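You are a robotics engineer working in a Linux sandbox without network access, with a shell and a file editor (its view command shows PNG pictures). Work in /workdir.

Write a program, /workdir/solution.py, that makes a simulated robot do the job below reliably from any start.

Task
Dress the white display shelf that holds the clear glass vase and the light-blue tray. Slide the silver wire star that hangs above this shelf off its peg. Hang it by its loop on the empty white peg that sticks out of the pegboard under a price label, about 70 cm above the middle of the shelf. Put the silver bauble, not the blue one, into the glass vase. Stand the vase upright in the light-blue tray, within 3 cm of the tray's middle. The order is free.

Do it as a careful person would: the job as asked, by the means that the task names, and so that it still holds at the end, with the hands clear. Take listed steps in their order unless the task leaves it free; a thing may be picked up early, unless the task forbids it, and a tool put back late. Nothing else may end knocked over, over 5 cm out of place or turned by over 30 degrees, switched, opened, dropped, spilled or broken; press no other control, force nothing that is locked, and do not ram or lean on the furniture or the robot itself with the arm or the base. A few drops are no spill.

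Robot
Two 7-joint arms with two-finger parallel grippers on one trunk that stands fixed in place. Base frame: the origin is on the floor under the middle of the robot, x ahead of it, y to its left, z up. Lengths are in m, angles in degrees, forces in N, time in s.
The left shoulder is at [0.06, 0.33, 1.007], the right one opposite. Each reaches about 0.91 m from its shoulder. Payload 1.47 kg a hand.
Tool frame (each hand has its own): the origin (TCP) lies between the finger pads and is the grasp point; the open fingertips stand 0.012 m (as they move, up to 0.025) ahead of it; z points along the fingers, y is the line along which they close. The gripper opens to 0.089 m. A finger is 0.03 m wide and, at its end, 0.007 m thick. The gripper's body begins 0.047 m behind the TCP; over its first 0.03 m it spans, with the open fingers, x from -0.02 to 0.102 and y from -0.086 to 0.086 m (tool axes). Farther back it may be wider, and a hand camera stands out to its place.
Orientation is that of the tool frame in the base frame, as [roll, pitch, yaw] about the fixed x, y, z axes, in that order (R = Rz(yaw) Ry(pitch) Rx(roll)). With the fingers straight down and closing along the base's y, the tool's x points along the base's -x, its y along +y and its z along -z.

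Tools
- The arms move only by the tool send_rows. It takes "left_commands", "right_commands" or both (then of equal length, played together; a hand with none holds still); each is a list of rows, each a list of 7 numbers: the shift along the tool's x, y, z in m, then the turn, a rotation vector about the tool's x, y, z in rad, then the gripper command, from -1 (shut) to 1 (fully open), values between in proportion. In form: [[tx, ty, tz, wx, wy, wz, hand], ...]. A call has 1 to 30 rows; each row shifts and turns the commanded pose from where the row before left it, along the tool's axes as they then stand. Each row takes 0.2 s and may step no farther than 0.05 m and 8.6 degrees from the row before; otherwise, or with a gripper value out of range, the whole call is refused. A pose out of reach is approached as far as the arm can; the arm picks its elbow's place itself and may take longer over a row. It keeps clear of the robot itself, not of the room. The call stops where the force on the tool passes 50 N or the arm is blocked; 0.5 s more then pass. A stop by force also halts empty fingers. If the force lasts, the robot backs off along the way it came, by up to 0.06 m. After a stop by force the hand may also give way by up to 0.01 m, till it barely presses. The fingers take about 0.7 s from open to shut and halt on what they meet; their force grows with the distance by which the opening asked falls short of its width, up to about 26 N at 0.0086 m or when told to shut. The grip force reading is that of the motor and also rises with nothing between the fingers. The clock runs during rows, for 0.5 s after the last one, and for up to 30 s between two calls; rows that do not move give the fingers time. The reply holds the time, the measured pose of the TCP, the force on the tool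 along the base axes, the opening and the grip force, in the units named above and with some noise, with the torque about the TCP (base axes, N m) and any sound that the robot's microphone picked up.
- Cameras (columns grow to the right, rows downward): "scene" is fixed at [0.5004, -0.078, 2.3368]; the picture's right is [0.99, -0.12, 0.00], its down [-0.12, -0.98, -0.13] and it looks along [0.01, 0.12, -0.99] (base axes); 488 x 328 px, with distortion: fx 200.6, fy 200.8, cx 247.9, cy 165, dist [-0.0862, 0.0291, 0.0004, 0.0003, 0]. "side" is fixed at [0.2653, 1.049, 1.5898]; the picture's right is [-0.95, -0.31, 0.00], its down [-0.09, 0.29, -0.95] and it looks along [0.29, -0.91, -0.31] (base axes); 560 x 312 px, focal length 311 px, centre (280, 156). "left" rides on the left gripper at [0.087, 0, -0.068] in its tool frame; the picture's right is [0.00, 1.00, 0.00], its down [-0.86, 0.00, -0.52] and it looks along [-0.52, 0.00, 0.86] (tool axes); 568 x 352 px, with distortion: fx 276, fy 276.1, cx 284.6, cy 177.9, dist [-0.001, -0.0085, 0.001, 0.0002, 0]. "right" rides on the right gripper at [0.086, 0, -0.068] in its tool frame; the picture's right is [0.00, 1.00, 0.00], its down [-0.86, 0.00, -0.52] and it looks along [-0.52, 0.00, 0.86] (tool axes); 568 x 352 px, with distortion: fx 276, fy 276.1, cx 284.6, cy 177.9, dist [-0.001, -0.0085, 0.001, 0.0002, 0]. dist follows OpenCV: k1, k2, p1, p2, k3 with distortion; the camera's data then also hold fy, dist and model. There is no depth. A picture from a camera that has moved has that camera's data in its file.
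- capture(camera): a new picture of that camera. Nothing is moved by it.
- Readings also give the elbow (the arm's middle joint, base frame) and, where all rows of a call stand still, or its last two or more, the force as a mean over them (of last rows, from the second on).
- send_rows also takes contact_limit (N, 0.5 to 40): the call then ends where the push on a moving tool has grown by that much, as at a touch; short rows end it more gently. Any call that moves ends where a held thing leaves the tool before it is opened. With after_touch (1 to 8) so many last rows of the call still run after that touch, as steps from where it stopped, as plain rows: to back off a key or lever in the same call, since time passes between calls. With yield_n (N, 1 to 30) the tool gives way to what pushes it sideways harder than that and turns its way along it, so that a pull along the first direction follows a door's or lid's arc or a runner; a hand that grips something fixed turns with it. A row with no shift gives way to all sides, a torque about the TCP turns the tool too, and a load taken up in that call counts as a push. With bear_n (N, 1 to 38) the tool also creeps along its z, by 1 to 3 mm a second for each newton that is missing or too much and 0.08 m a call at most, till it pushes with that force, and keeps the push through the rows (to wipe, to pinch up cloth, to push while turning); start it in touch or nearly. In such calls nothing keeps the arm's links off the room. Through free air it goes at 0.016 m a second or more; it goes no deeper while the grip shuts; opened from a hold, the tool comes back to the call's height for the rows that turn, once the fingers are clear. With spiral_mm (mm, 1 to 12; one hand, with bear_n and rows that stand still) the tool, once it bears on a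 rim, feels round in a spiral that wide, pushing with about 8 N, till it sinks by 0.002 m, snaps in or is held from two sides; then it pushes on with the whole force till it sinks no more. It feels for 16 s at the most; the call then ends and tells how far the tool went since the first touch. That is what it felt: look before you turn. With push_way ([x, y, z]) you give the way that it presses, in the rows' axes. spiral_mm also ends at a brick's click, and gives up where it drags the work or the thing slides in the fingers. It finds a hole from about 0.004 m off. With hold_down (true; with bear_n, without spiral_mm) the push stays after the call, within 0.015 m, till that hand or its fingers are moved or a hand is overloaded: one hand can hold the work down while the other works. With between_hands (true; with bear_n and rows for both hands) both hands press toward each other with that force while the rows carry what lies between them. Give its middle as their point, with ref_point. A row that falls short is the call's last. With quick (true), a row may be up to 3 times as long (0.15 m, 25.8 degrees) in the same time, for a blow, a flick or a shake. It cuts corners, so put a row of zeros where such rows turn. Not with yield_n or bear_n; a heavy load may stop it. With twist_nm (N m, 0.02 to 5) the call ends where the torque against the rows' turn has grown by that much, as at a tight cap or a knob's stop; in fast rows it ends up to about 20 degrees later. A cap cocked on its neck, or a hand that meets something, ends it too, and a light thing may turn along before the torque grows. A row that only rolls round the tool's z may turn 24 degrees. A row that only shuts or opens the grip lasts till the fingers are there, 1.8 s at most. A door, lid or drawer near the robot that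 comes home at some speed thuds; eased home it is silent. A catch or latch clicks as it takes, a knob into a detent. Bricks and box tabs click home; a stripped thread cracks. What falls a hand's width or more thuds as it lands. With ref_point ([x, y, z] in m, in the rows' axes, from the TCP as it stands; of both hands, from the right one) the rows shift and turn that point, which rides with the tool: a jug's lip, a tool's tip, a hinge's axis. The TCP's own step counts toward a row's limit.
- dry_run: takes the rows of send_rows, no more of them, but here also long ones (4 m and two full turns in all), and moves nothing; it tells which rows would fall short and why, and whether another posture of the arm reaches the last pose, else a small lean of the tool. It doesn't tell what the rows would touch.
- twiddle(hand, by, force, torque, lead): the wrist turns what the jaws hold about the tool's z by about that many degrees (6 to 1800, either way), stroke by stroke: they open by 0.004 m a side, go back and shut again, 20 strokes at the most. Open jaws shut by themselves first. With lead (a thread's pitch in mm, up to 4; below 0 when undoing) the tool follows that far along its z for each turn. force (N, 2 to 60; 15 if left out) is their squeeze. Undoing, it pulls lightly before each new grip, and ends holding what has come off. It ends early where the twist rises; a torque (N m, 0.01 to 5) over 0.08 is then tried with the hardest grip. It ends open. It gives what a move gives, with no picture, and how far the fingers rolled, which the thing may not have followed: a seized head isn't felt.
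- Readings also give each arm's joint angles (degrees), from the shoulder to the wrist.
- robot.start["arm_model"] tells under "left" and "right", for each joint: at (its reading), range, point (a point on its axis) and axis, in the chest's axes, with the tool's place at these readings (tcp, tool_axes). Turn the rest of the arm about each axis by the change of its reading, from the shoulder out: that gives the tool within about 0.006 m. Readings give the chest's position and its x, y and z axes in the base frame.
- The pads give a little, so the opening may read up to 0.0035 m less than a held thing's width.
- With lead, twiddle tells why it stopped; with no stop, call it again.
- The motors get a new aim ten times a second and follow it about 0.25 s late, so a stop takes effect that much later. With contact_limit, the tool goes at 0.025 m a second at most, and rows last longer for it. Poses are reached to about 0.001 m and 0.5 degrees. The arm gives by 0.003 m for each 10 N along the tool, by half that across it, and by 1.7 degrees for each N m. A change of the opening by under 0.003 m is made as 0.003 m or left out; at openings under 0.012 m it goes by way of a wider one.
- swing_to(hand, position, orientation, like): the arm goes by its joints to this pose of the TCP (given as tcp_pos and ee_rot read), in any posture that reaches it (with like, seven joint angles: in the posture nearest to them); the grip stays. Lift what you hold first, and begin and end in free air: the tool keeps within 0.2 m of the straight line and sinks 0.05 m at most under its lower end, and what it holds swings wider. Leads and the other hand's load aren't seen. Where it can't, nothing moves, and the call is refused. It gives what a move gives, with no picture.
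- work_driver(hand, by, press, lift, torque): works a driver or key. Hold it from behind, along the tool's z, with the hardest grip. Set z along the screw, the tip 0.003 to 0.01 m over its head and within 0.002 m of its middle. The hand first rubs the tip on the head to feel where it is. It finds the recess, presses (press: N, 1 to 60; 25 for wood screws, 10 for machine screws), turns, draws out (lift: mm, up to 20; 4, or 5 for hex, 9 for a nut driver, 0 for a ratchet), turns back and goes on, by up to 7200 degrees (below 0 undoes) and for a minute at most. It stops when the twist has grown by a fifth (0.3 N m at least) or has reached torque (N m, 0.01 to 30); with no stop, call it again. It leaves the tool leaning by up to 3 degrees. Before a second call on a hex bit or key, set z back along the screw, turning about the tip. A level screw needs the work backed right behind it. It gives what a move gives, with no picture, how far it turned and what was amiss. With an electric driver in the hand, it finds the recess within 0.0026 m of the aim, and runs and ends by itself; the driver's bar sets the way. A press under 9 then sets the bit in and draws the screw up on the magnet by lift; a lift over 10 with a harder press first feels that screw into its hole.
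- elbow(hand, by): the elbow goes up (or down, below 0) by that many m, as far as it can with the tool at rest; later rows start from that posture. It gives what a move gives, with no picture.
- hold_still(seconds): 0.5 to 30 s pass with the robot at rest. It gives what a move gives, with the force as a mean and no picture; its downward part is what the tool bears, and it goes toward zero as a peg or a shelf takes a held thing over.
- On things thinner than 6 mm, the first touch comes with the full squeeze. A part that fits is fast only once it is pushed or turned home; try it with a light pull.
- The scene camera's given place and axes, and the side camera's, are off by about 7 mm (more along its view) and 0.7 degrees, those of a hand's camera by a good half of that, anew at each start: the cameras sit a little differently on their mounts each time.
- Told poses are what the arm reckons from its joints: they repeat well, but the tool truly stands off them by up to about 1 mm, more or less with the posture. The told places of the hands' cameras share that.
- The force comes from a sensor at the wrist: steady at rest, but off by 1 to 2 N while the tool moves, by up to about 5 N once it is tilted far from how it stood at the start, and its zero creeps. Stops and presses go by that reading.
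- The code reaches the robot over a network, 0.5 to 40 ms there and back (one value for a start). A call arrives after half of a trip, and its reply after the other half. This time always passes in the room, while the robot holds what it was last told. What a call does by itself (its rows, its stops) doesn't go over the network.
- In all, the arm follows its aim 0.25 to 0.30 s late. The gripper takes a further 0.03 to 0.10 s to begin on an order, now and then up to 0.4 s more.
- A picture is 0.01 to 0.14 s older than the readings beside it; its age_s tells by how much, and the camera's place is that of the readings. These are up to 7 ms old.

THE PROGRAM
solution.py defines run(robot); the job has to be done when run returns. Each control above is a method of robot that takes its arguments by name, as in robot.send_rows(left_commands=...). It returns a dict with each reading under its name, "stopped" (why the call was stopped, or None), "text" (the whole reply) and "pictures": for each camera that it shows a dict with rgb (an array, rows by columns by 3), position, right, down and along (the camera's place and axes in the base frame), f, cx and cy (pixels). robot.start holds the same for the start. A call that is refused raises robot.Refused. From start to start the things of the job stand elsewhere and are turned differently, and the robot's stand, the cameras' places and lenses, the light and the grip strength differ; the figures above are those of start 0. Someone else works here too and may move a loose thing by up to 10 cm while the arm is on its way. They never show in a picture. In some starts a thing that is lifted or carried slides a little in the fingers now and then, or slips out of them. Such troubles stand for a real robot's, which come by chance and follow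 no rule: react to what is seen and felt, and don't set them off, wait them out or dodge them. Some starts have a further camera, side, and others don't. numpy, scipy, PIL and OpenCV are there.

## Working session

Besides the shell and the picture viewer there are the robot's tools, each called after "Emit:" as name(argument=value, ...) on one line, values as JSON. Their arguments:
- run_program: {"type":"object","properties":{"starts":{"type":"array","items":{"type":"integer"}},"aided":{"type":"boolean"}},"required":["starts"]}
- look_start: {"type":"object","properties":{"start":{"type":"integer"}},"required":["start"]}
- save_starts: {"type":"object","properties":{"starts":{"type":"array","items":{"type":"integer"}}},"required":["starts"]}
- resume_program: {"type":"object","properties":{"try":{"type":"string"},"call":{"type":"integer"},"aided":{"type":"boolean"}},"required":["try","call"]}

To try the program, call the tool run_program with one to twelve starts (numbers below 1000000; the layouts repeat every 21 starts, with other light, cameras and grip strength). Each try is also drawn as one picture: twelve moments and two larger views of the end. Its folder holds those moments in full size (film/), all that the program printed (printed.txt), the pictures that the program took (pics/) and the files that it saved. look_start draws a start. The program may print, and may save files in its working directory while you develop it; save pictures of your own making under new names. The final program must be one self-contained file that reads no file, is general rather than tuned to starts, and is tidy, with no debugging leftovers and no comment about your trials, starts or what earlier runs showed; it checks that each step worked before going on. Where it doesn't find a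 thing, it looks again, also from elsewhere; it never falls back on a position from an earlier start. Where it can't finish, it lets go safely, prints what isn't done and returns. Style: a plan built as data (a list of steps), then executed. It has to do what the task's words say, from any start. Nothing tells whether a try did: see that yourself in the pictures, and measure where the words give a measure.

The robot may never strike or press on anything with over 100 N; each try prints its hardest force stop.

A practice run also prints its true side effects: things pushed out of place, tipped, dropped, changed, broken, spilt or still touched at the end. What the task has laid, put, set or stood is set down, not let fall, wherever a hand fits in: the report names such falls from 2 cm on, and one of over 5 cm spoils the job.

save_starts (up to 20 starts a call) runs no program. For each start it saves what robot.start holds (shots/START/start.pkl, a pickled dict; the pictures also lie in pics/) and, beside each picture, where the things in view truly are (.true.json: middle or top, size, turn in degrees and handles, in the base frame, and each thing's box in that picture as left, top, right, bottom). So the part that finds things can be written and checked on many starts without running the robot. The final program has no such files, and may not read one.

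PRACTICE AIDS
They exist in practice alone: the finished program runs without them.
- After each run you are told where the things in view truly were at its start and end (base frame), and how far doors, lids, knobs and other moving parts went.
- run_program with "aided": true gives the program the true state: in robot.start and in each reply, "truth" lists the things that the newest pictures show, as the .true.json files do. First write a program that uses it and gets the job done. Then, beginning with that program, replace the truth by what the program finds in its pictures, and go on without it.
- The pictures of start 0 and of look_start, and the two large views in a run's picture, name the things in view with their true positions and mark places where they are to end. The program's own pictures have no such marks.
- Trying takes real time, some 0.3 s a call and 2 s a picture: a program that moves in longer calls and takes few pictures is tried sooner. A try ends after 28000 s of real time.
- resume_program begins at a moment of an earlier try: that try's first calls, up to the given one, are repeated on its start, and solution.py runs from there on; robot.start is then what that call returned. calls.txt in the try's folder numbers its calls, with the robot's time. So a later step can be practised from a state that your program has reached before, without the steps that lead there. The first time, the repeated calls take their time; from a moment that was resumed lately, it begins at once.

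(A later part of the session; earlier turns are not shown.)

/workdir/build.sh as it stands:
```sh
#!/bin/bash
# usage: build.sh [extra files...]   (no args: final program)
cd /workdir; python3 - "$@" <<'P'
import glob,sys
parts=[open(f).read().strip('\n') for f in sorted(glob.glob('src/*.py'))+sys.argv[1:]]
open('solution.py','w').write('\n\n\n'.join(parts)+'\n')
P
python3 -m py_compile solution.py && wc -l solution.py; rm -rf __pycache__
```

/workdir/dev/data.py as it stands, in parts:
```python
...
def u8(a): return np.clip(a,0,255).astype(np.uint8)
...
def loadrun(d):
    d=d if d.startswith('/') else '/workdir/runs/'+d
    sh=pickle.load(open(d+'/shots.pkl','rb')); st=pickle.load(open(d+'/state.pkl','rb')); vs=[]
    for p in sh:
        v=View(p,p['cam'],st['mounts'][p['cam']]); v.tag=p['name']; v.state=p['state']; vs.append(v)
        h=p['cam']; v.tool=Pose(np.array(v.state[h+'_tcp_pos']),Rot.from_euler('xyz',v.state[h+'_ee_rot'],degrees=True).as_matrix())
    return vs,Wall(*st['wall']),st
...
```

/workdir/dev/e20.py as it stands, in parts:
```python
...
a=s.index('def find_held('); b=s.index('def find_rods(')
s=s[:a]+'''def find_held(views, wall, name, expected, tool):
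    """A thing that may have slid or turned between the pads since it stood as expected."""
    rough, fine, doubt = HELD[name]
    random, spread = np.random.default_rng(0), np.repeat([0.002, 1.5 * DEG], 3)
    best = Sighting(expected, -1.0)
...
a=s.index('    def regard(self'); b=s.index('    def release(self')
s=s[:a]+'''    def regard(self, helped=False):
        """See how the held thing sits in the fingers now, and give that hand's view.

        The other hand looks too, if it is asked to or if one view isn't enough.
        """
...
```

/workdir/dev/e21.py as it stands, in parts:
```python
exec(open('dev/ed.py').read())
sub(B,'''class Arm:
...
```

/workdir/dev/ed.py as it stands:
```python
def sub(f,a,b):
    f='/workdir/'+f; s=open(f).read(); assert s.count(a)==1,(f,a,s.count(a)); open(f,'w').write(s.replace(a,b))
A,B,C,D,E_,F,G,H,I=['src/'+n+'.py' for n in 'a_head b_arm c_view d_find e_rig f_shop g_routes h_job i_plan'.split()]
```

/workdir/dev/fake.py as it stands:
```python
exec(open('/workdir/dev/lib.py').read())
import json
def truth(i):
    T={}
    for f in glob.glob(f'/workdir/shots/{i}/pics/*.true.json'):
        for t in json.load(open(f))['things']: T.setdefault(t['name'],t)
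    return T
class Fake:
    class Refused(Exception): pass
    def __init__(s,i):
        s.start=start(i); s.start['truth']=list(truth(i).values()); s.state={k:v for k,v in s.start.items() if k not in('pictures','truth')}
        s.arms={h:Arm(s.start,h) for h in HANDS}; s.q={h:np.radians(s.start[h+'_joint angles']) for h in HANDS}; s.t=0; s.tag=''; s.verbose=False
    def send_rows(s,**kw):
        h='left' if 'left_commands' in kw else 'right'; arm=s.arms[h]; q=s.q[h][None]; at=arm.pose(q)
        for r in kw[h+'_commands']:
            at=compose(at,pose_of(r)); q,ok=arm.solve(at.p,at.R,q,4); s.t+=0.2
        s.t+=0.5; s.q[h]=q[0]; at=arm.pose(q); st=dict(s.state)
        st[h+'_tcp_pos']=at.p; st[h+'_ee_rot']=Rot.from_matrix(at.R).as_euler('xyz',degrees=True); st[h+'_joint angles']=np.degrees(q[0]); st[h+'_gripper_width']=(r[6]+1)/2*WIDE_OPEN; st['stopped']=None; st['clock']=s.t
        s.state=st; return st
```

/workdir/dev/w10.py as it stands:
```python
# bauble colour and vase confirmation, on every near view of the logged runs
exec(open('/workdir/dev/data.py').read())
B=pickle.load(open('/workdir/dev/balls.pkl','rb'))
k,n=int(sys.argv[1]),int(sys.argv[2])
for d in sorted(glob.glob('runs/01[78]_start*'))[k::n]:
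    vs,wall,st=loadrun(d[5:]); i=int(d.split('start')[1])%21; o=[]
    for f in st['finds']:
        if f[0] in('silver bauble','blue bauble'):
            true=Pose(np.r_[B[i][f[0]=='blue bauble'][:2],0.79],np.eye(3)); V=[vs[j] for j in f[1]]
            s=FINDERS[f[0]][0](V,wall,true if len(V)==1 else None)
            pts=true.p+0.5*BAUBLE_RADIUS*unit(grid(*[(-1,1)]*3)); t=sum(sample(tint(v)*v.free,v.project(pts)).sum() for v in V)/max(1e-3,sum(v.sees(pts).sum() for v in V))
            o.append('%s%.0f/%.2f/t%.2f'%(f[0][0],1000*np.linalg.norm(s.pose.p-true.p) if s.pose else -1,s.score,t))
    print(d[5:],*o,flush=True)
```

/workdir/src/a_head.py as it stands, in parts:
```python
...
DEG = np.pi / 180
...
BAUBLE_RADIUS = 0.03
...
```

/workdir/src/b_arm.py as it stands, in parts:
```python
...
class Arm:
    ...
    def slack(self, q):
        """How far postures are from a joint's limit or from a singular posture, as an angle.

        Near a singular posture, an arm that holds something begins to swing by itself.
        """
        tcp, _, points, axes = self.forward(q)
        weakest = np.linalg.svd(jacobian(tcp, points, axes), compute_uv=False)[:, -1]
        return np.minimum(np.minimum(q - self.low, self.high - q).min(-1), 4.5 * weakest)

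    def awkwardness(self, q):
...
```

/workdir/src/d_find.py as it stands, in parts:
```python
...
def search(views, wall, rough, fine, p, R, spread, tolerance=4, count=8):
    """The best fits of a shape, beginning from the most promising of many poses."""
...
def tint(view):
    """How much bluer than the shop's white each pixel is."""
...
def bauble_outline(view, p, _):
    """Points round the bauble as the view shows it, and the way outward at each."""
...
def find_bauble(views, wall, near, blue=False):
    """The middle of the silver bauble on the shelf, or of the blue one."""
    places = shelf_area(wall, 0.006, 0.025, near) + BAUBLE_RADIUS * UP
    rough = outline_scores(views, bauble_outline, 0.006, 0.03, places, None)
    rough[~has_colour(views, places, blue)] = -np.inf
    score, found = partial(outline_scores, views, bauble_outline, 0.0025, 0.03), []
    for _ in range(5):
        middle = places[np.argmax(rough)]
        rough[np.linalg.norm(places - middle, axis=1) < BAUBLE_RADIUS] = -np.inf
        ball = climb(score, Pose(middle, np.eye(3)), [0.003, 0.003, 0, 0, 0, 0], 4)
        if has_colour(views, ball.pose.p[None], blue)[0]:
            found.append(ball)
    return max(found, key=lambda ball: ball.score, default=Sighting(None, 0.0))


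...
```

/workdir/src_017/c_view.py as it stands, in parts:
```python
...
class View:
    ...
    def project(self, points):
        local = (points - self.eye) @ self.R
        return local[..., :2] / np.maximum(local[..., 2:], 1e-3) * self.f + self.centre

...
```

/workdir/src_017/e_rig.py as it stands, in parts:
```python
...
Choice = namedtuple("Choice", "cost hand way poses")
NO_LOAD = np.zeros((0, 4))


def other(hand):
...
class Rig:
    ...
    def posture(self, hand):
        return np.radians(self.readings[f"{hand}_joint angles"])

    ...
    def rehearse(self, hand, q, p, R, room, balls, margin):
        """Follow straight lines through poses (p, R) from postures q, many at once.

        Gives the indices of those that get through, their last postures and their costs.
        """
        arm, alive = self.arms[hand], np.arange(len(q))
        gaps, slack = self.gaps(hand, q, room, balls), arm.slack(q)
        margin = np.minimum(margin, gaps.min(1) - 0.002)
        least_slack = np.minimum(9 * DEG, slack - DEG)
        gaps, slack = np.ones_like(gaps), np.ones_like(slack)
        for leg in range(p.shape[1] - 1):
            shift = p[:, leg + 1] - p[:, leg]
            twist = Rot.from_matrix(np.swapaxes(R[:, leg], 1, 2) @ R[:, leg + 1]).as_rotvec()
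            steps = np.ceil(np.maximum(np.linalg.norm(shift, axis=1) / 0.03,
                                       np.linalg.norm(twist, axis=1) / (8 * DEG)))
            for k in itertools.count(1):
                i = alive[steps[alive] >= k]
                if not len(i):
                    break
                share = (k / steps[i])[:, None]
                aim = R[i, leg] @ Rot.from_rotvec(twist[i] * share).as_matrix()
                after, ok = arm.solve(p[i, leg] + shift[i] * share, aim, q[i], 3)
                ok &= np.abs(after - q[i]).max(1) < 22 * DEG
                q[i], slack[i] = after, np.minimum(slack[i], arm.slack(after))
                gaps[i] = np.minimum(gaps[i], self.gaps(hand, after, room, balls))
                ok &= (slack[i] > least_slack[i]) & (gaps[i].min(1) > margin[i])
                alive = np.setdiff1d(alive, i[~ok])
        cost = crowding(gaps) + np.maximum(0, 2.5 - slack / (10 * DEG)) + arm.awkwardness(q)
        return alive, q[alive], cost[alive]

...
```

```bash
cd /workdir && cat > dev/e22.py <<'E'
exec(open('dev/ed.py').read())
sub(B,'''        """How far postures are from a joint's limit or from a singular posture, as an angle.
''','''        """How far postures are from a joint's limit, and how far from a singular posture.
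''')
sub(B,'''        return np.minimum(np.minimum(q - self.low, self.high - q).min(-1), 4.5 * weakest)
''','''        return np.column_stack([np.minimum(q - self.low, self.high - q).min(-1), weakest])
''')
sub(E_,'''        least_slack = np.minimum(9 * DEG, slack - DEG)
''','''        least_slack = np.minimum(LEAST_SLACK, slack - 0.1 * LEAST_SLACK)
''')
sub(E_,'''                ok &= (slack[i] > least_slack[i]) & (gaps''','''                ok &= (slack[i] > least_slack[i]).all(1) & (gaps''')
sub(E_,'''np.maximum(0, 2.5 - slack / (10 * DEG)) + arm''','''np.maximum(0, 1 - slack / AMPLE_SLACK) @ (2.5, 10) + arm''')
sub(E_,'''NO_LOAD = np.zeros((0, 4))
''','''NO_LOAD = np.zeros((0, 4))
LEAST_SLACK, AMPLE_SLACK = np.array([9 * DEG, 0.023]), np.array([25 * DEG, 0.06])
''')
E
python3 dev/e22.py && ./build.sh dev/wrap.py && python3 dev/f2.py "[3,18,13,2,6]" 2>&1 | cut -c1-200; sed -n '/== take_bauble/,/== check_bauble/p' runs/018_start60/log.txt | cut -c1-190; cat dev/lib.py | head -20
```

```text
1902 solution.py
3 vase p0.0 r c0.6 z[ 0.3 -0.1 -0.9] 2s | before l 4.5+1.3 3s | after l 3.9+0.7 3s | star e1.3 l c5.1 z[1. 0. 0.] 4s cam -1
18 vase p0.0 r c2.6 z[ 0.3  0.2 -0.9] 2s | before l 11.9+3.0 3s | after 2s | star e0.8 l c6.0 z[1. 0. 0.] 6s cam -1
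13 vase p0.0 r c4.9 z[ 0.4  0.1 -0.9] 7s | before l 3.1+0.9 r 3.3+0.9 4s | after l 4.3+1.3 3s | star e1.9 l c4.8 z[1. 0. 0.] 4s cam -1
2 vase p0.0 r c1.8 z[ 0.3  0.1 -0.9] 1s | before r 8.6+0.5 2s | after l 3.5+1.0 r 5.5+0.7 3s | star e0.4 l c5.8 z[1. 0. 0.] 6s cam -1
6 vase p0.0 r c0.8 z[-0.   0.3 -0.9] 2s | before l 3.1+1.4 r 2.8+0.5 3s | after 1s | star e2.4 l c7.6 z[1. 0. 0.] 8s cam -1
== take_bauble
== seize silver bauble
== reach silver bauble
   choose ['left', 'right'] 240 ('left', np.float64(8.8)) 2.7s
49 t 138.2 left 1 rows lim None [0.3088, 0.5403, 1.1735] q [1, -33, -36, 108, 0, 97, -41] F [-1.1, 0.2, 0.2] w 0.0799 g 0.0 
50 t 144.8 left 30 rows lim None [0.6242, 0.3756, 0.8471] q [107, -85, -106, 86, -8, 71, -103] F [0.0, -0.3, 0.5] w 0.0799 g 0.1 
51 t 146.2 left 3 rows lim None [0.6329, 0.4235, 0.8259] q [131, -86, -110, 43, -16, 105, -111] F [-0.9, -0.4, -0.7] w 0.0799 g 0.0 
52 shot 22 left reach
== spot silver bauble
   find silver bauble [22] [0.6136, 0.3796, 0.791] [0.0, 0.0, 0.0] s0.37 0.1s
   choose ['right'] 200 ('right', np.float64(2.6)) 1.4s
53 t 153.8 right 27 rows lim None [0.474, 0.3307, 0.9703] q [52, 47, 23, 66, -69, 54, 61] F [-0.4, -0.6, -0.1] w 0.0888 g 0.0 
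54 shot 23 right spot
   find silver bauble [22, 23] [0.6162, 0.3586, 0.791] [-0.0, 0.0, 0.0] s0.58 0.1s
55 t 161.1 right 27 rows lim None [0.294, -0.527, 1.1928] q [-1, -66, -30, 134, -10, 70, -25] F [-0.2, -0.2, 0.4] w 0.0888 g 0.0 
56 t 161.9 left 1 rows lim None [0.6334, 0.4237, 0.827] q [132, -86, -110, 42, -16, 105, -111] F [-0.4, 0.0, -0.1] w 0.0799 g 0.1 
57 t 163.0 hold_still [-0.46, 0.09, -0.25] [-0.02, -0.27, 0.24]
58 t 166.6 left 15 rows lim 4 [0.6174, 0.3641, 0.7935] q [123, -85, -111, 67, -16, 89, -109] F [-1.1, 0.0, 0.2] w 0.0799 g 0.1 
59 t 168.3 left 1 rows lim None [0.6175, 0.3637, 0.7938] q [123, -85, -111, 67, -16, 89, -109] F [-0.5, 0.0, 0.4] w 0.0596 g 27.3 
60 t 169.8 left 5 rows lim None [0.6169, 0.3643, 0.8342] q [122, -82, -108, 68, -14, 90, -106] F [-0.5, -0.4, -0.4] w 0.0596 g 27.8 
== let_bauble_into_vase
== reach vase
   choose ['left'] 240 None 0.2s
61 t 176.0 left 25 rows lim None [0.3546, 0.5046, 1.1354] q [-26, -48, -7, 138, 4, 63, -29] F [-1.1, -0.4, 0.3] w 0.0596 g 27.2 
   choose ['left'] 240 ('left', np.float64(1.5)) 0.5s
62 t 182.9 left 29 rows lim None [0.6627, -0.2392, 1.1182] q [10, 54, 57, 63, -38, 20, -5] F [-0.7, -0.1, -0.1] w 0.0592 g 27.5 
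63 shot 24 left reach
== spot vase
   find vase [24] [0.6684, -0.3478, 0.761] [0.0, -0.0, 1.9] s0.10 0.7s
   choose ['right'] 200 ('right', np.float64(1.8)) 0.6s
64 t 187.6 right 15 rows lim None [0.516, -0.2631, 1.0897] q [2, -32, 7, 147, 5, 19, 4] F [0.2, 0.1, -0.1] w 0.0888 g 0.0 
65 shot 25 right spot
   find vase [24, 25] [0.6683, -0.2432, 0.761] [-0.0, -0.0, 30.0] s0.27 1.1s
66 t 191.8 right 11 rows lim None [0.288, -0.54, 1.2157] q [-10, -58, -21, 128, -12, 74, -23] F [0.4, -0.1, 0.1] w 0.0888 g 0.0 
67 t 194.2 left 9 rows lim 4 [0.6654, -0.2383, 1.0784] q [8, 56, 56, 66, -42, 16, -3] F [-0.9, 0.2, 0.0] w 0.0592 g 26.6 
== release
68 t 195.2 left 1 rows lim None [0.6654, -0.2383, 1.0784] q [8, 56, 56, 66, -42, 16, -3] F [-0.9, -0.2, 0.0] w 0.0795 g 0.0  heard: thud
69 t 198.3 left 12 rows lim 5 [0.6388, -0.193, 1.1064] q [-4, 47, 61, 82, -40, 13, -1] F [-0.6, -0.1, 0.6] w 0.0795 g 0.0 
== check_bauble
import sys,glob,pickle,time,os
sys.path.insert(0,'/workdir/dev')
for _f in sorted(glob.glob('/workdir/src/*.py')): exec(compile(open(_f).read(),_f,'exec'))
from mont import mont
np.set_printoptions(precision=4,suppress=True,linewidth=200)
def start(i): return pickle.load(open(f'/workdir/shots/{i}/start.pkl','rb'))
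```

```bash
cd /workdir && python3 - <<'E'
exec(open('/workdir/dev/data.py').read())
ims=[]
for d,i in (('018_start60',22),('017_start39',None)):
    vs,wall,st=loadrun(d)
    f=[f for f in st['finds'] if f[0]=='silver bauble' and len(f[1])==1][0]; v=vs[f[1][0]]; print(d,f[1],f[2][0],f[3])
    true=np.array([0.6175,0.357,0.79]); im=u8(v.rgb).copy()
    for c,col in ((true,(0,255,0)),(f[2][0],(255,0,0))):
        pts,_=bauble_outline(v,c[None],None)
        for uv in v.project(pts[0]): cv2.circle(im,tuple(uv.round().astype(int)),1,col,-1)
    t=u8(128+tint(v)*1200)[...,None].repeat(3,2)*v.free[...,None].astype(np.uint8)
    ims.append(np.hstack([im,t]))
cv2.imwrite('v/a.png',np.vstack(ims)[...,::-1])
E
```

```text
018_start60 [22] [0.6136 0.3796 0.791 ] 0.37004736065864563
017_start39 [16] [0.6191 0.3565 0.789 ] 0.6744920015335083
```

View /workdir/v/a.png

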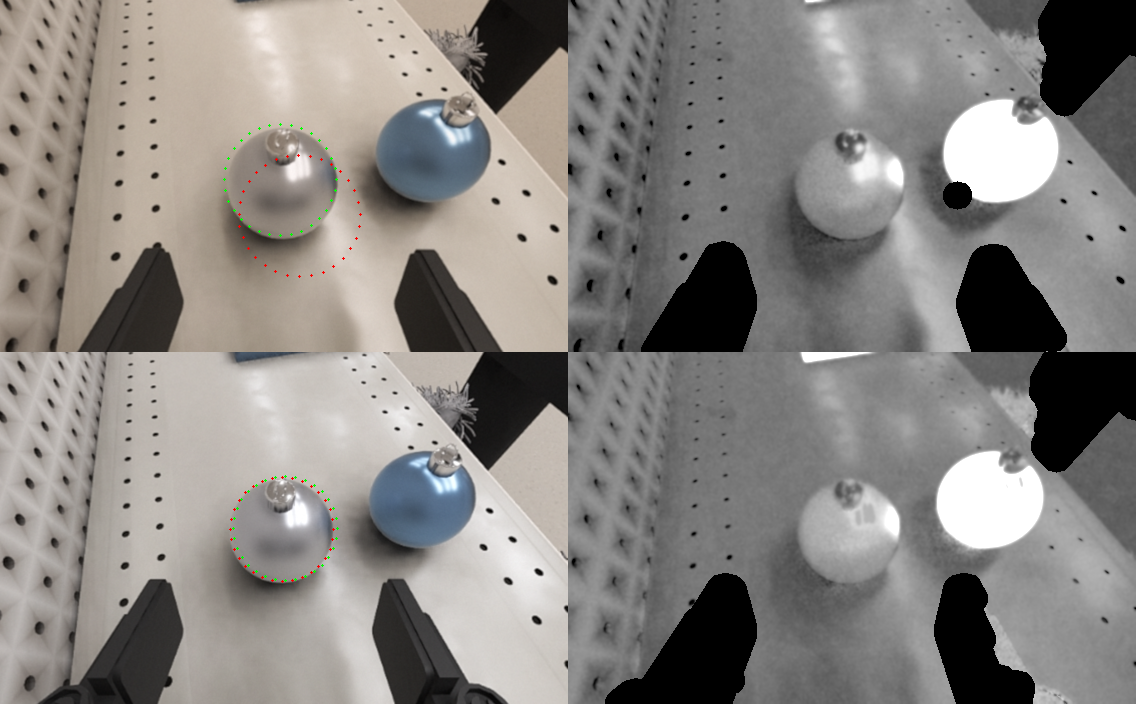

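```bash
cd /workdir && python3 - <<'E'
exec(open('dev/ed.py').read())
sub(D,'''    for _ in range(5):
        middle = places[np.argmax(rough)]
        rough[np.linalg.norm(places - middle, axis=1) < BAUBLE_RADIUS] = -np.inf
''','''    for _ in range(16):
        middle = places[np.argmax(rough)]
        rough[np.linalg.norm(places - middle, axis=1) < 0.012] = -np.inf
''')
E
sed -i "s/01\[78\]/01[5678]/" dev/w10.py; for k in 0 1; do python3 dev/w10.py $k 2 > /tmp/w10_$k.txt 2>&1 & done; wait; sort /tmp/w10_[01].txt | sed 's#/t0\.[0-9]*##g'; ./build.sh dev/wrap.py; grep -n -B8 -A12 "doesn't hang" runs/018_start64/log.txt | cut -c1-190 | head -60
```

```text
015_start21 s2/0.78 b4/0.99 s4/0.80 s602/0.35 s602/0.35 s107/0.28 s679/0.31 s113/0.37 s679/0.31 s118/0.24 s679/0.34 s-1/0.00 b3/0.98
015_start23 s1/0.74 b3/0.98 s1/0.80
015_start24 s1/0.63 b1/1.00 s1/0.72
015_start25 s1/0.79 b2/0.98 s1/0.91
016_start26 s1/0.71 b2/0.99 s2/0.86
016_start27 s1/0.78 b3/0.98 s1/0.81
016_start28 s0/0.70 b1/1.00 s2/0.83
016_start29 s2/0.69 b1/0.99 s1/0.86
016_start30 s1/0.62 b2/0.97 s4/0.58
016_start31 s2/0.69 b1/0.99 s5/0.65
016_start32 s1/0.61 b4/0.98 s3/0.65
016_start33 s1/0.62 b2/0.97 s3/0.80
016_start34 s1/0.74 b1/0.99 s2/0.88
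016_start35 s1/0.74 b0/0.99 s0/0.88
016_start36 s1/0.66 b1/0.99 s2/0.85
016_start37 s2/0.71 b1/1.00 s2/0.86
017_start38 s2/0.59 b2/0.98 s2/0.67
017_start39 s2/0.62 b3/1.00 s2/0.67
017_start40 s2/0.65 b2/0.99 s2/0.76
017_start41 s2/0.70 b1/0.97 s3/0.85
017_start42 s0/0.74 b2/0.98 s4/0.80
017_start45 s2/0.67 b2/1.00 s1/0.64 b2/1.00 s2/0.69
017_start46 s1/0.73 b1/0.98 s2/0.70 b3/0.98
017_start48 s1/0.70 b2/0.99 s2/0.95
017_start49 s1/0.64 b1/1.00 s2/0.87
017_start51 s1/0.69 b2/0.97 s3/0.85
017_start52 s1/0.65 b2/0.98 s2/0.69
017_start53 s3/0.69 b3/0.97 s4/0.69
018_start54 s2/0.62 b2/0.98 s2/0.85
018_start55 s2/0.69 b2/0.98 s3/0.83
018_start56 s1/0.77 b1/0.99 s1/0.88
018_start57 s3/0.62 b2/0.99 s3/0.70
018_start58 s3/0.70 b4/0.99 s2/0.89
018_start59 s2/0.64 b2/0.99 s3/0.67
018_start60 s3/0.60 b2/1.00 s2/0.48 s3/0.58
018_start61 s1/0.66 b3/0.99 s2/0.78
018_start62 s1/0.58 b1/0.98 s1/0.70
018_start63 s1/0.74 b2/0.99 s3/0.83
018_start64 s1/0.56 b2/0.98 s2/0.85 b1/0.99
018_start65 s2/0.58 b1/0.98 s2/0.74 s3/0.77 s2/0.71 s29/0.63 b1/0.98 s27/0.81
1902 solution.py
120-== carry_vase
121-65 t 160.3 right 27 rows lim 4 [0.639, -0.4665, 1.0584] q [-10, 9, -5, 97, 6, 57, 74] F [-1.0, -0.2, -0.7] w 0.0079 g 0.7 stopped in row 2 (right hand): the force on the tool changed by 
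122-== weigh
123-66 t 161.4 hold_still [-0.39, 0.03, 0.12] [-1.09, -0.42, -0.19]
124-67 t 162.6 right 6 rows lim 4 [0.6382, -0.4669, 1.0579] q [-10, 8, -5, 98, 6, 56, 74] F [-1.2, -0.7, 0.0] w 0.0032 g 25.5 stopped in row 3 (right hand): the force on the tool changed by 
125-== release
126-68 t 163.8 right 1 rows lim None [0.6384, -0.467, 1.0579] q [-10, 9, -5, 97, 6, 57, 74] F [0.0, -0.3, -0.1] w 0.0299 g 0.1 
127-69 t 166.7 right 12 rows lim 5 [0.6199, -0.4668, 1.1147] q [-10, 5, -6, 92, 5, 65, 75] F [0.0, -0.2, -0.4] w 0.0299 g 0.0 
128:   !! weigh the vase doesn't hang on the hand
129:   !! carry_vase the vase doesn't hang on the hand
130:   !! carry_vase_to_tray the vase doesn't hang on the hand
131-== let_go_if_lost
132-== scan_shelf
133-   choose ['left'] 200 ('left', np.float64(3.6)) 1.2s
134-70 t 172.4 left 22 rows lim None [0.4564, 0.3408, 1.0825] q [60, -55, -54, 129, -20, 66, -129] F [-0.5, -0.1, 0.2] w 0.0889 g 0.1 
135-71 shot 21 left scan_shelf
136-   choose ['right'] 200 ('right', np.float64(0.4)) 2.8s
137-72 t 177.1 right 16 rows lim None [0.5099, -0.0315, 1.1741] q [18, -10, 21, 105, -23, 56, 49] F [-0.1, -0.2, -0.2] w 0.0299 g 0.1 
138-73 shot 22 right scan_shelf
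139-   choose ['right'] 200 ('right', np.float64(0.5)) 1.1s
140-74 t 180.1 right 8 rows lim None [0.5122, -0.2614, 1.1734] q [13, -29, -1, 126, -9, 48, 15] F [0.0, 0.1, 0.0] w 0.0299 g 0.0 
141-75 shot 23 right scan_shelf
142-   choose ['right'] 200 ('right', np.float64(0.4)) 0.5s
```

Emit:
run_program(starts=[66,67,68,69,70,71,72,73,74,81,86,76])

```text
start 66: the program ran to its end; ended at 334 s after 126 calls; force stops 0; side effects: none; picture: runs/023_start66/film.png
truly, at the start (base frame, m): wire star middle [0.596, 0.384, 1.275], turned -90.0 degrees; picture peg top [0.69, -0.011, 1.458], turned -90.0 degrees; round bauble middle [0.682, 0.332, 0.797], turned 168.0 degrees; vase top [0.554, -0.375, 0.772], turned 71.0 degrees; faceted glass vase middle [0.554, -0.375, 0.904], turned 71.0 degrees; weighing tray floor top [0.547, -0.097, 0.762], turned -176.0 degrees
truly, at the end (base frame, m): wire star middle [0.638, -0.011, 1.245], turned -90.0 degrees; picture peg top [0.69, -0.011, 1.458], turned -90.0 degrees; round bauble middle [0.545, -0.098, 0.811], turned -147.0 degrees; vase top [0.547, -0.096, 0.774], turned 71.0 degrees; faceted glass vase middle [0.547, -0.096, 0.906], turned 71.0 degrees; weighing tray floor top [0.547, -0.097, 0.762], turned -177.0 degrees; small glitter penguin middle [0.624, -0.663, 1.138], turned -60.0 degrees
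calls 126 shots 31 clock 333.8 real 509 cpu 72

start 67: the program ran to its end; ended at 345 s after 128 calls; force stops 0; side effects: none; picture: runs/023_start67/film.png
truly, at the start (base frame, m): wire star middle [0.496, 0.534, 1.275], turned -90.0 degrees; picture peg top [0.59, 0.139, 1.458], turned -90.0 degrees; round bauble middle [0.622, 0.054, 0.797], turned 144.0 degrees; vase top [0.558, -0.318, 0.772], turned 177.0 degrees; faceted glass vase middle [0.558, -0.318, 0.904], turned 177.0 degrees; weighing tray floor top [0.486, 0.087, 0.762], turned 91.0 degrees; small glitter penguin middle [0.524, -0.513, 1.138], turned -60.0 degrees; small glitter penguin middle [0.591, -0.664, 1.138], turned -80.0 degrees
truly, at the end (base frame, m): wire star middle [0.58, 0.139, 1.245], turned -90.0 degrees; picture peg top [0.59, 0.139, 1.458], turned -90.0 degrees; round bauble middle [0.477, 0.082, 0.807], turned 142.0 degrees; vase top [0.491, 0.089, 0.774], turned 176.0 degrees; faceted glass vase middle [0.491, 0.089, 0.906], turned 176.0 degrees; weighing tray floor top [0.486, 0.087, 0.762], turned 91.0 degrees; small glitter penguin middle [0.524, -0.513, 1.138], turned -60.0 degrees; small glitter penguin middle [0.591, -0.664, 1.138], turned -80.0 degrees; small glitter penguin middle [0.539, -0.84, 1.138], turned -87.0 degrees
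calls 128 shots 31 clock 345.3 real 537 cpu 70

start 68: the program ran to its end; ended at 571 s after 222 calls; force stops 0; side effects: none; picture: runs/023_start68/film.png
truly, at the start (base frame, m): wire star middle [0.596, 0.484, 1.275], turned -90.0 degrees; picture peg top [0.69, 0.089, 1.458], turned -90.0 degrees; round bauble middle [0.73, -0.132, 0.797], turned 44.0 degrees; vase top [0.63, -0.321, 0.772], turned -42.0 degrees; faceted glass vase middle [0.63, -0.321, 0.904], turned -42.0 degrees; weighing tray floor top [0.586, 0.034, 0.762], turned -35.0 degrees; small glitter penguin middle [0.624, -0.563, 1.138], turned -60.0 degrees
truly, at the end (base frame, m): wire star middle [0.676, 0.088, 1.245], turned -90.0 degrees; picture peg top [0.69, 0.089, 1.458], turned -90.0 degrees; round bauble middle [0.594, 0.055, 0.809], turned 41.0 degrees; vase top [0.588, 0.031, 0.774], turned -41.0 degrees; faceted glass vase middle [0.588, 0.031, 0.906], turned -41.0 degrees; weighing tray floor top [0.586, 0.034, 0.762], turned -35.0 degrees; small glitter penguin middle [0.624, -0.563, 1.138], turned -60.0 degrees; small glitter penguin middle [0.691, -0.714, 1.138], turned -80.0 degrees
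Trouble: the vase has slipped out of the fingers.
Trouble: the vase doesn't stand in the tray's middle.
Trouble: the vase has slipped out of the fingers.
Trouble: the vase doesn't stand in the tray's middle.
Trouble: the vase doesn't hang on the hand.
Trouble: the vase doesn't stand in the tray's middle.
calls 222 shots 56 clock 571.1 real 794 cpu 147

start 69: the program ran to its end; ended at 334 s after 123 calls; force stops 0; side effects: none; picture: runs/023_start69/film.png
truly, at the start (base frame, m): wire star middle [0.546, 0.434, 1.275], turned -90.0 degrees; picture peg top [0.64, 0.039, 1.458], turned -90.0 degrees; round bauble middle [0.703, -0.096, 0.797], turned -4.0 degrees; vase top [0.499, -0.36, 0.772], turned 63.0 degrees; faceted glass vase middle [0.499, -0.36, 0.904], turned 63.0 degrees; weighing tray floor top [0.531, -0.08, 0.762], turned -30.0 degrees; small glitter penguin middle [0.574, -0.613, 1.138], turned -60.0 degrees
truly, at the end (base frame, m): wire star middle [0.644, 0.039, 1.245], turned -90.0 degrees; picture peg top [0.64, 0.039, 1.458], turned -90.0 degrees; round bauble middle [0.545, -0.099, 0.81], turned -34.0 degrees; vase top [0.532, -0.079, 0.774], turned 62.0 degrees; faceted glass vase middle [0.532, -0.079, 0.906], turned 62.0 degrees; weighing tray floor top [0.531, -0.08, 0.762], turned -30.0 degrees; small glitter penguin middle [0.574, -0.613, 1.138], turned -60.0 degrees; small glitter penguin middle [0.641, -0.764, 1.138], turned -80.0 degrees
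calls 123 shots 31 clock 334.4 real 516 cpu 71

start 70: the program ran to its end; ended at 338 s after 127 calls; force stops 0; side effects: none; picture: runs/023_start70/film.png
truly, at the start (base frame, m): wire star middle [0.546, 0.434, 1.275], turned -90.0 degrees; picture peg top [0.64, 0.039, 1.458], turned -90.0 degrees; round bauble middle [0.61, 0.271, 0.797], turned 80.0 degrees; vase top [0.554, -0.289, 0.772], turned -102.0 degrees; faceted glass vase middle [0.554, -0.289, 0.904], turned -102.0 degrees; weighing tray floor top [0.503, 0.068, 0.762], turned 173.0 degrees; small glitter penguin middle [0.574, -0.613, 1.138], turned -60.0 degrees
truly, at the end (base frame, m): wire star middle [0.592, 0.038, 1.245], turned -90.0 degrees; picture peg top [0.64, 0.039, 1.458], turned -90.0 degrees; round bauble middle [0.505, 0.09, 0.81], turned 69.0 degrees; vase top [0.502, 0.067, 0.774], turned -103.0 degrees; faceted glass vase middle [0.503, 0.067, 0.906], turned -103.0 degrees; weighing tray floor top [0.503, 0.068, 0.762], turned 173.0 degrees; small glitter penguin middle [0.574, -0.613, 1.138], turned -60.0 degrees; small glitter penguin middle [0.641, -0.764, 1.138], turned -80.0 degrees
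calls 127 shots 31 clock 338.5 real 516 cpu 71

start 71: the program ran to its end; ended at 307 s after 127 calls; force stops 0; side effects: none; picture: runs/023_start71/film.png
truly, at the start (base frame, m): wire star middle [0.496, 0.434, 1.275], turned -90.0 degrees; picture peg top [0.59, 0.039, 1.458], turned -90.0 degrees; round bauble middle [0.625, -0.092, 0.797], turned 63.0 degrees; vase top [0.487, -0.388, 0.772], turned -177.0 degrees; faceted glass vase middle [0.487, -0.388, 0.904], turned -177.0 degrees; weighing tray floor top [0.469, -0.212, 0.762], turned -90.0 degrees; small glitter penguin middle [0.524, -0.613, 1.138], turned -60.0 degrees
truly, at the end (base frame, m): wire star middle [0.519, 0.039, 1.245], turned -90.0 degrees; picture peg top [0.59, 0.039, 1.458], turned -90.0 degrees; round bauble middle [0.489, -0.206, 0.81], turned -6.0 degrees; vase top [0.468, -0.212, 0.774], turned -176.0 degrees; faceted glass vase middle [0.468, -0.212, 0.906], turned -176.0 degrees; weighing tray floor top [0.469, -0.212, 0.762], turned -90.0 degrees; small glitter penguin middle [0.524, -0.613, 1.138], turned -60.0 degrees; small glitter penguin middle [0.591, -0.764, 1.138], turned -80.0 degrees
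calls 127 shots 30 clock 307.4 real 476 cpu 66

start 72: the program ran to its end; ended at 314 s after 118 calls; force stops 0; side effects: none; picture: runs/023_start72/film.png
truly, at the start (base frame, m): wire star middle [0.546, 0.384, 1.275], turned -90.0 degrees; picture peg top [0.64, -0.011, 1.458], turned -90.0 degrees; round bauble middle [0.541, 0.05, 0.797], turned 19.0 degrees; vase top [0.554, -0.375, 0.772], turned -179.0 degrees; faceted glass vase middle [0.554, -0.375, 0.904], turned -179.0 degrees; weighing tray floor top [0.5, -0.147, 0.762], turned 173.0 degrees; small glitter penguin middle [0.574, -0.663, 1.138], turned -60.0 degrees
truly, at the end (base frame, m): wire star middle [0.593, -0.011, 1.245], turned -90.0 degrees; picture peg top [0.64, -0.011, 1.458], turned -90.0 degrees; round bauble middle [0.507, -0.15, 0.811], turned 3.0 degrees; vase top [0.501, -0.147, 0.774], turned -180.0 degrees; faceted glass vase middle [0.501, -0.147, 0.906], turned -180.0 degrees; weighing tray floor top [0.5, -0.147, 0.762], turned 173.0 degrees; small glitter penguin middle [0.574, -0.663, 1.138], turned -60.0 degrees; small glitter penguin middle [0.641, -0.814, 1.138], turned -80.0 degrees
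calls 118 shots 30 clock 313.6 real 484 cpu 69

start 73: the program ran to its end; ended at 326 s after 126 calls; force stops 0; side effects: none; picture: runs/023_start73/film.png
truly, at the start (base frame, m): wire star middle [0.496, 0.334, 1.275], turned -90.0 degrees; picture peg top [0.59, -0.061, 1.458], turned -90.0 degrees; round bauble middle [0.56, -0.113, 0.797], turned 85.0 degrees; vase top [0.462, -0.501, 0.772], turned -68.0 degrees; faceted glass vase middle [0.462, -0.501, 0.904], turned -68.0 degrees; weighing tray floor top [0.605, -0.295, 0.762], turned 2.0 degrees; small glitter penguin middle [0.524, -0.713, 1.138], turned -60.0 degrees
truly, at the end (base frame, m): wire star middle [0.525, -0.061, 1.245], turned -90.0 degrees; picture peg top [0.59, -0.061, 1.458], turned -90.0 degrees; round bauble middle [0.622, -0.289, 0.811], turned 43.0 degrees; vase top [0.603, -0.295, 0.774], turned -67.0 degrees; faceted glass vase middle [0.603, -0.295, 0.906], turned -67.0 degrees; weighing tray floor top [0.605, -0.295, 0.762], turned 2.0 degrees; small glitter penguin middle [0.524, -0.713, 1.138], turned -60.0 degrees
calls 126 shots 31 clock 326.3 real 513 cpu 72

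start 74: the program ran to its end; ended at 307 s after 115 calls; force stops 0; side effects: none; picture: runs/023_start74/film.png
truly, at the start (base frame, m): wire star middle [0.546, 0.384, 1.275], turned -90.0 degrees; picture peg top [0.64, -0.011, 1.458], turned -90.0 degrees; round bauble middle [0.558, 0.118, 0.797], turned 50.0 degrees; vase top [0.583, -0.378, 0.772], turned 87.0 degrees; faceted glass vase middle [0.583, -0.378, 0.904], turned 87.0 degrees; weighing tray floor top [0.568, -0.051, 0.762], turned 178.0 degrees; small glitter penguin middle [0.574, -0.663, 1.138], turned -60.0 degrees
truly, at the end (base frame, m): wire star middle [0.668, -0.011, 1.245], turned -90.0 degrees; picture peg top [0.64, -0.011, 1.458], turned -90.0 degrees; round bauble middle [0.591, -0.04, 0.81], turned 39.0 degrees; vase top [0.57, -0.052, 0.774], turned 87.0 degrees; faceted glass vase middle [0.57, -0.052, 0.906], turned 87.0 degrees; weighing tray floor top [0.568, -0.051, 0.762], turned 178.0 degrees; small glitter penguin middle [0.574, -0.663, 1.138], turned -60.0 degrees; small glitter penguin middle [0.641, -0.814, 1.138], turned -80.0 degrees
calls 115 shots 30 clock 306.5 real 485 cpu 66

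start 81: the program ran to its end; ended at 354 s after 133 calls; force stops 0; side effects: none; picture: runs/023_start81/film.png
truly, at the start (base frame, m): wire star middle [0.546, 0.434, 1.275], turned -90.0 degrees; picture peg top [0.64, 0.039, 1.458], turned -90.0 degrees; round bauble middle [0.618, 0.357, 0.797], turned -148.0 degrees; vase top [0.669, -0.243, 0.772], turned 28.0 degrees; faceted glass vase middle [0.669, -0.243, 0.904], turned 28.0 degrees; weighing tray floor top [0.521, 0.041, 0.762], turned -179.0 degrees; small glitter penguin middle [0.574, -0.613, 1.138], turned -60.0 degrees
truly, at the end (base frame, m): wire star middle [0.607, 0.038, 1.245], turned -90.0 degrees; picture peg top [0.64, 0.039, 1.458], turned -90.0 degrees; round bauble middle [0.541, 0.039, 0.81], turned -102.0 degrees; vase top [0.521, 0.041, 0.774], turned 28.0 degrees; faceted glass vase middle [0.521, 0.041, 0.906], turned 28.0 degrees; weighing tray floor top [0.521, 0.041, 0.762], turned -179.0 degrees; small glitter penguin middle [0.574, -0.613, 1.138], turned -60.0 degrees; small glitter penguin middle [0.641, -0.764, 1.138], turned -80.0 degrees
calls 133 shots 31 clock 354.3 real 533 cpu 71

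start 86: the program ran to its end; ended at 320 s after 116 calls; force stops 0; side effects: none; picture: runs/023_start86/film.png
truly, at the start (base frame, m): wire star middle [0.596, 0.484, 1.275], turned -90.0 degrees; picture peg top [0.69, 0.089, 1.458], turned -90.0 degrees; round bauble middle [0.751, 0.205, 0.797], turned -16.0 degrees; vase top [0.705, -0.325, 0.772], turned 46.0 degrees; faceted glass vase middle [0.705, -0.325, 0.904], turned 46.0 degrees; weighing tray floor top [0.654, -0.109, 0.762], turned 92.0 degrees; small glitter penguin middle [0.624, -0.563, 1.138], turned -60.0 degrees
truly, at the end (base frame, m): wire star middle [0.622, 0.089, 1.245], turned -89.0 degrees; picture peg top [0.69, 0.089, 1.458], turned -90.0 degrees; round bauble middle [0.639, -0.098, 0.809], turned -83.0 degrees; vase top [0.654, -0.113, 0.774], turned 46.0 degrees; faceted glass vase middle [0.654, -0.113, 0.906], turned 46.0 degrees; weighing tray floor top [0.654, -0.109, 0.762], turned 92.0 degrees; small glitter penguin middle [0.624, -0.563, 1.138], turned -60.0 degrees; small glitter penguin middle [0.691, -0.714, 1.138], turned -80.0 degrees
calls 116 shots 31 clock 320.0 real 492 cpu 72

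start 76: the program ran to its end; ended at 338 s after 125 calls; force stops 0; side effects: none; picture: runs/023_start76/film.png
truly, at the start (base frame, m): wire star middle [0.596, 0.434, 1.275], turned -90.0 degrees; picture peg top [0.69, 0.039, 1.458], turned -90.0 degrees; round bauble middle [0.645, 0.263, 0.797], turned 40.0 degrees; vase top [0.61, -0.091, 0.772], turned -180.0 degrees; faceted glass vase middle [0.61, -0.091, 0.904], turned -180.0 degrees; weighing tray floor top [0.618, 0.111, 0.762], turned 7.0 degrees; small glitter penguin middle [0.624, -0.613, 1.138], turned -60.0 degrees
truly, at the end (base frame, m): wire star middle [0.695, 0.039, 1.245], turned -91.0 degrees; picture peg top [0.69, 0.039, 1.458], turned -90.0 degrees; round bauble middle [0.625, 0.09, 0.81], turned 17.0 degrees; vase top [0.618, 0.113, 0.774], turned -136.0 degrees; faceted glass vase middle [0.618, 0.113, 0.906], turned -136.0 degrees; weighing tray floor top [0.618, 0.111, 0.762], turned 7.0 degrees; small glitter penguin middle [0.624, -0.613, 1.138], turned -60.0 degrees; small glitter penguin middle [0.691, -0.764, 1.138], turned -80.0 degrees
calls 125 shots 31 clock 338.0 real 535 cpu 79
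```

```bash
cd /workdir && awk '/== take_vase/{p=1} /== scan_shelf/{p=0} /== take_star/{exit} p' runs/023_start68/log.txt | grep -v "predicted\|choose\|^==.*spot\|== reach\|== seize\| shot " | cut -c1-330 | sed 's/q \[[^]]*\] //' | head -90; cat > dev/svstat.py <<'E'
import re,glob,sys,numpy as np
P=[];L=[]
for d in sorted(glob.glob('runs/%s_start*'%sys.argv[1])):
    for l in open(d+'/log.txt'):
        m=re.search(r'predicted.* sv(\S+) low(\S+) real(\S+) elbow (\d+)',l)
        if m: P.append([float(x) for x in m.groups()])
        m=re.match(r'(\d+) t \S+ (left|right) .* F (\[.*?\]) w (\S+) g (\S+) sv(\S+)',l)
        if m and float(m[5])>5: L.append((float(m[6]),d[5:],m[1],m[2],m[3],m[4]))
P=np.array(P); print(len(P),'real-pred sv pct',np.percentile(P[:,2]-P[:,0],[0,1,5,50,95]).round(3),'real',np.percentile(P[:,2],[0,1,5,50]).round(3),'elbow mm',np.percentile(P[:,3],[50,90,99,100]))
L.sort(); print(*L[:10],sep='\n')
E
python3 dev/svstat.py 023
```

```text
== take_vase
57 t 157.7 right 1 rows lim None [0.3487, -0.5436, 1.1795] F [0.9, 2.4, -0.1] w 0.03 g 0.0 sv0.138 
58 t 163.4 right 22 rows lim None [0.6444, -0.3069, 1.0989] F [0.7, 0.6, 0.1] w 0.03 g 0.0 sv0.090 
   find vase [21] [0.6309, -0.3207, 0.76] [-0.0, 0.0, 18.2] s0.53 1.5s
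60 t 165.9 right 1 rows lim None [0.6444, -0.3048, 1.0979] F [0.8, 0.7, 0.2] w 0.03 g 0.1 sv0.090 
61 t 167.0 hold_still [0.64, 0.17, 0.24] [0.78, 0.53, 0.26]
62 t 170.0 right 12 rows lim 4 [0.6565, -0.2922, 1.0419] F [1.0, 0.6, -0.2] w 0.03 g 0.1 sv0.096 
63 t 171.1 right 1 rows lim None [0.6564, -0.2923, 1.0417] F [0.0, 0.6, 0.2] w 0.0032 g 25.1 sv0.097 
64 t 172.2 right 3 rows lim None [0.6569, -0.2916, 1.0566] F [1.5, 0.8, -8.9] w 0.0032 g 25.0 sv0.094 
== weigh
65 t 173.3 hold_still [0.05, 0.21, 0.6] [1.01, 0.51, -9.67]
== carry_vase_to_tray
== carry_vase
66 t 178.0 right 30 rows lim 4 [0.6481, -0.2149, 1.0697] F [1.1, 1.3, 1.0] w 0.0016 g 0.1 sv0.093 stopped in row 11 (right hand): the force on the tool changed by as much as was asked; the commanded pose now lies on the row's line, as far along as the tool got
== weigh
67 t 179.1 hold_still [0.57, -0.09, 0.68] [0.92, 0.76, 0.15]
68 t 180.2 right 10 rows lim 4 [0.6481, -0.2154, 1.0684] F [0.8, 0.5, 0.4] w 0.0 g 21.6 sv0.093 stopped in row 3 (right hand): the force on the tool changed by as much as was asked; the commanded pose now lies on the row's line, as far along as the tool got
   !! weigh the vase has slipped out of the fingers
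   !! carry_vase the vase has slipped out of the fingers
   !! carry_vase_to_tray the vase has slipped out of the fingers
== let_go_if_lost
== release
69 t 181.1 right 1 rows lim None [0.6478, -0.2148, 1.0713] F [0.5, 1.1, 4.1] w 0.0304 g 0.1 sv0.093 
70 t 184.0 right 12 rows lim 5 [0.6352, -0.2291, 1.1254] F [0.8, 0.7, 0.0] w 0.03 g 0.0 sv0.086 
== take_vase
86 t 226.1 right 1 rows lim None [0.3386, -0.5332, 1.1947] F [1.5, 1.9, 0.3] w 0.0296 g 0.0 sv0.130 
87 t 231.4 right 20 rows lim None [0.6337, -0.2544, 1.101] F [0.5, 0.8, 0.0] w 0.0296 g 0.0 sv0.102 
   find vase [28] [0.6146, -0.2499, 0.76] [0.0, 0.0, 18.4] s0.51 2.1s
89 t 234.1 right 1 rows lim None [0.6342, -0.2545, 1.0964] F [0.3, 0.7, -0.2] w 0.0296 g 0.1 sv0.102 
90 t 235.2 hold_still [1.52, 0.19, 0.8] [0.51, 0.81, -0.14]
91 t 238.2 right 12 rows lim 4 [0.6542, -0.2573, 1.0411] F [0.4, 0.9, -0.2] w 0.0296 g 0.0 sv0.106 
92 t 240.1 right 1 rows lim None [0.6538, -0.2571, 1.0404] F [-0.5, 1.2, -0.4] w 0.0032 g 24.7 sv0.107 
93 t 241.4 right 4 rows lim None [0.6529, -0.257, 1.0571] F [0.7, 1.2, -10.1] w 0.0032 g 25.1 sv0.104 
== weigh
94 t 242.5 hold_still [1.49, 0.11, 0.82] [0.55, 0.91, -9.86]
== carry_vase_to_tray
== carry_vase
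95 t 246.1 right 30 rows lim 4 [0.648, -0.2051, 1.0697] F [0.9, 0.6, 0.8] w 0.0044 g 0.0 sv0.099 stopped in row 9 (right hand): the force on the tool changed by as much as was asked; the commanded pose now lies on the row's line, as far along as the tool got
== weigh
96 t 247.2 hold_still [1.42, 0.37, 0.5] [0.47, 0.68, 0.47]
97 t 248.3 right 10 rows lim 4 [0.6479, -0.2053, 1.069] F [0.4, 0.7, 0.6] w 0.0 g 19.2 sv0.099 stopped in row 3 (right hand): the force on the tool changed by as much as was asked; the commanded pose now lies on the row's line, as far along as the tool got
   !! weigh the vase has slipped out of the fingers
   !! carry_vase the vase has slipped out of the fingers
   !! carry_vase_to_tray the vase has slipped out of the fingers
== let_go_if_lost
== release
98 t 249.4 right 1 rows lim None [0.6477, -0.2057, 1.0718] F [0.5, 0.5, 3.9] w 0.03 g 0.2 sv0.099 
99 t 253.1 right 12 rows lim 5 [0.6287, -0.201, 1.1248] F [0.6, 0.7, -0.1] w 0.03 g 0.0 sv0.093 
== take_vase
115 t 292.8 right 1 rows lim None [0.3389, -0.5666, 1.1863] F [2.0, 2.4, -0.3] w 0.0296 g 0.0 sv0.134 
116 t 297.5 right 17 rows lim None [0.6202, -0.2018, 1.1015] F [0.5, 0.6, -0.2] w 0.0296 g 0.1 sv0.096 
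   find vase [35] [0.5988, -0.197, 0.76] [-0.0, -0.0, 19.1] s0.59 0.7s
118 t 300.2 right 1 rows lim None [0.6181, -0.1998, 1.0971] F [0.4, 0.8, 0.0] w 0.0296 g 0.0 sv0.097 
119 t 301.3 hold_still [1.85, -0.25, 0.13] [0.43, 0.77, -0.07]
120 t 304.2 right 12 rows lim 4 [0.637, -0.2051, 1.0412] F [0.6, 0.8, 0.0] w 0.0296 g 0.1 sv0.101 
121 t 305.4 right 1 rows lim None [0.6368, -0.2051, 1.0412] F [-0.2, 0.8, 0.2] w 0.0032 g 24.3 sv0.101 
122 t 306.9 right 4 rows lim None [0.6375, -0.2044, 1.0569] F [0.5, 0.4, -10.0] w 0.0032 g 24.5 sv0.099 
== weigh
123 t 308.0 hold_still [1.72, -0.27, -0.22] [0.59, 0.72, -10.07]
== carry_vase_to_tray
== carry_vase
124 t 309.2 right 27 rows lim 4 [0.6378, -0.2044, 1.062] F [-0.6, 1.0, -0.2] w 0.0076 g 0.8 sv0.098 stopped in row 2 (right hand): the force on the tool changed by as much as was asked; the commanded pose now lies on the row's line, as far along as the tool got
== weigh
125 t 310.3 hold_still [1.78, -0.41, -0.06] [-0.56, 1.11, 0.07]
126 t 311.4 right 7 rows lim 4 [0.6374, -0.2044, 1.0606] F [-0.4, 1.8, -0.2] w 0.0032 g 25.0 sv0.098 stopped in row 3 (right hand): the force on the tool changed by as much as was asked; the commanded pose now lies on the row's line, as far along as the tool got
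== release
127 t 312.3 right 1 rows lim None [0.6375, -0.2045, 1.0605] F [0.5, 0.5, -0.3] w 0.03 g 0.0 sv0.098 
128 t 315.2 right 12 rows lim 5 [0.6189, -0.2007, 1.1178] F [0.8, 1.0, 0.0] w 0.03 g 0.0 sv0.094 
   !! weigh the vase doesn't hang on the hand
   !! carry_vase the vase doesn't hang on the hand
   !! carry_vase_to_tray the vase doesn't hang on the hand
== let_go_if_lost
== take_vase
144 t 357.8 right 1 rows lim None [0.3225, -0.5324, 1.178] F [0.8, 0.9, 0.0] w 0.0296 g 0.0 sv0.142 
145 t 362.1 right 15 rows lim None [0.6137, -0.1818, 1.0989] F [1.4, 0.7, -0.4] w 0.0296 g 0.0 sv0.081 
   find vase [42] [0.6014, -0.1969, 0.76] [-0.0, 0.0, 19.3] s0.49 0.6s
147 t 364.6 right 1 rows lim None [0.6151, -0.1821, 1.0979] F [1.1, 0.7, 0.2] w 0.0296 g 0.0 sv0.081 
148 t 365.8 hold_still [1.53, -0.63, 0.29] [1.17, 0.6, 0.08]
149 t 368.7 right 12 rows lim 4 [0.6258, -0.1671, 1.041] F [1.3, 0.5, 0.0] w 0.0296 g 0.2 sv0.089 
150 t 369.8 right 1 rows lim None [0.6268, -0.1672, 1.0419] F [0.7, 0.2, 0.2] w 0.0032 g 25.1 sv0.089 
151 t 370.9 right 3 rows lim None [0.6265, -0.1665, 1.0556] F [1.2, 0.7, -9.3] w 0.0032 g 24.8 sv0.087 
== weigh
152 t 372.1 hold_still [1.37, -0.57, 0.19] [1.21, 0.46, -9.64]
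== carry_vase_to_tray
== carry_vase
153 t 383.6 right 27 rows lim 4 [0.6119, 0.0625, 1.0691] F [1.0, -0.1, -10.1] w 0.0032 g 24.5 sv0.069 
== regard
   find held [43] [0.5862, 0.0325, 0.789] [0.0, 0.3, 18.7] s0.60 1.0s
      slip vase [-0.5, -0.2, 1.3] [0.1, 0.4, -0.4] s0.60
   find tray [43] [0.5856, 0.0347, 0.76] [-0.0, -0.0, 144.6] s0.66 0.1s
413 real-pred sv pct [-0.004 -0.002 -0.001  0.     0.002] real [0.034 0.059 0.069 0.122] elbow mm [ 2.    5.8  14.88 17.  ]
(0.039, '023_start86', '39', 'right', '[-0.4, 0.0, -0.5]', '0.0596')
(0.05, '023_start86', '40', 'right', '[-0.1, -0.5, -0.4]', '0.0596')
(0.055, '023_start76', '40', 'right', '[0.2, 1.6, 0.4]', '0.0597')
(0.056, '023_start68', '42', 'left', '[2.5, -1.3, -2.4]', '0.0592')
(0.056, '023_start76', '64', 'left', '[-0.2, 0.7, -9.4]', '0.0033')
(0.057, '023_start76', '41', 'right', '[0.3, 1.8, 0.6]', '0.0597')
(0.061, '023_start68', '47', 'left', '[2.9, -1.8, -2.6]', '0.0592')
(0.062, '023_start76', '63', 'left', '[-1.5, 2.0, 0.0]', '0.0033')
(0.063, '023_start66', '44', 'left', '[1.1, 0.0, -0.3]', '0.0597')
(0.064, '023_start68', '41', 'left', '[4.6, -1.1, -3.6]', '0.0596')
```

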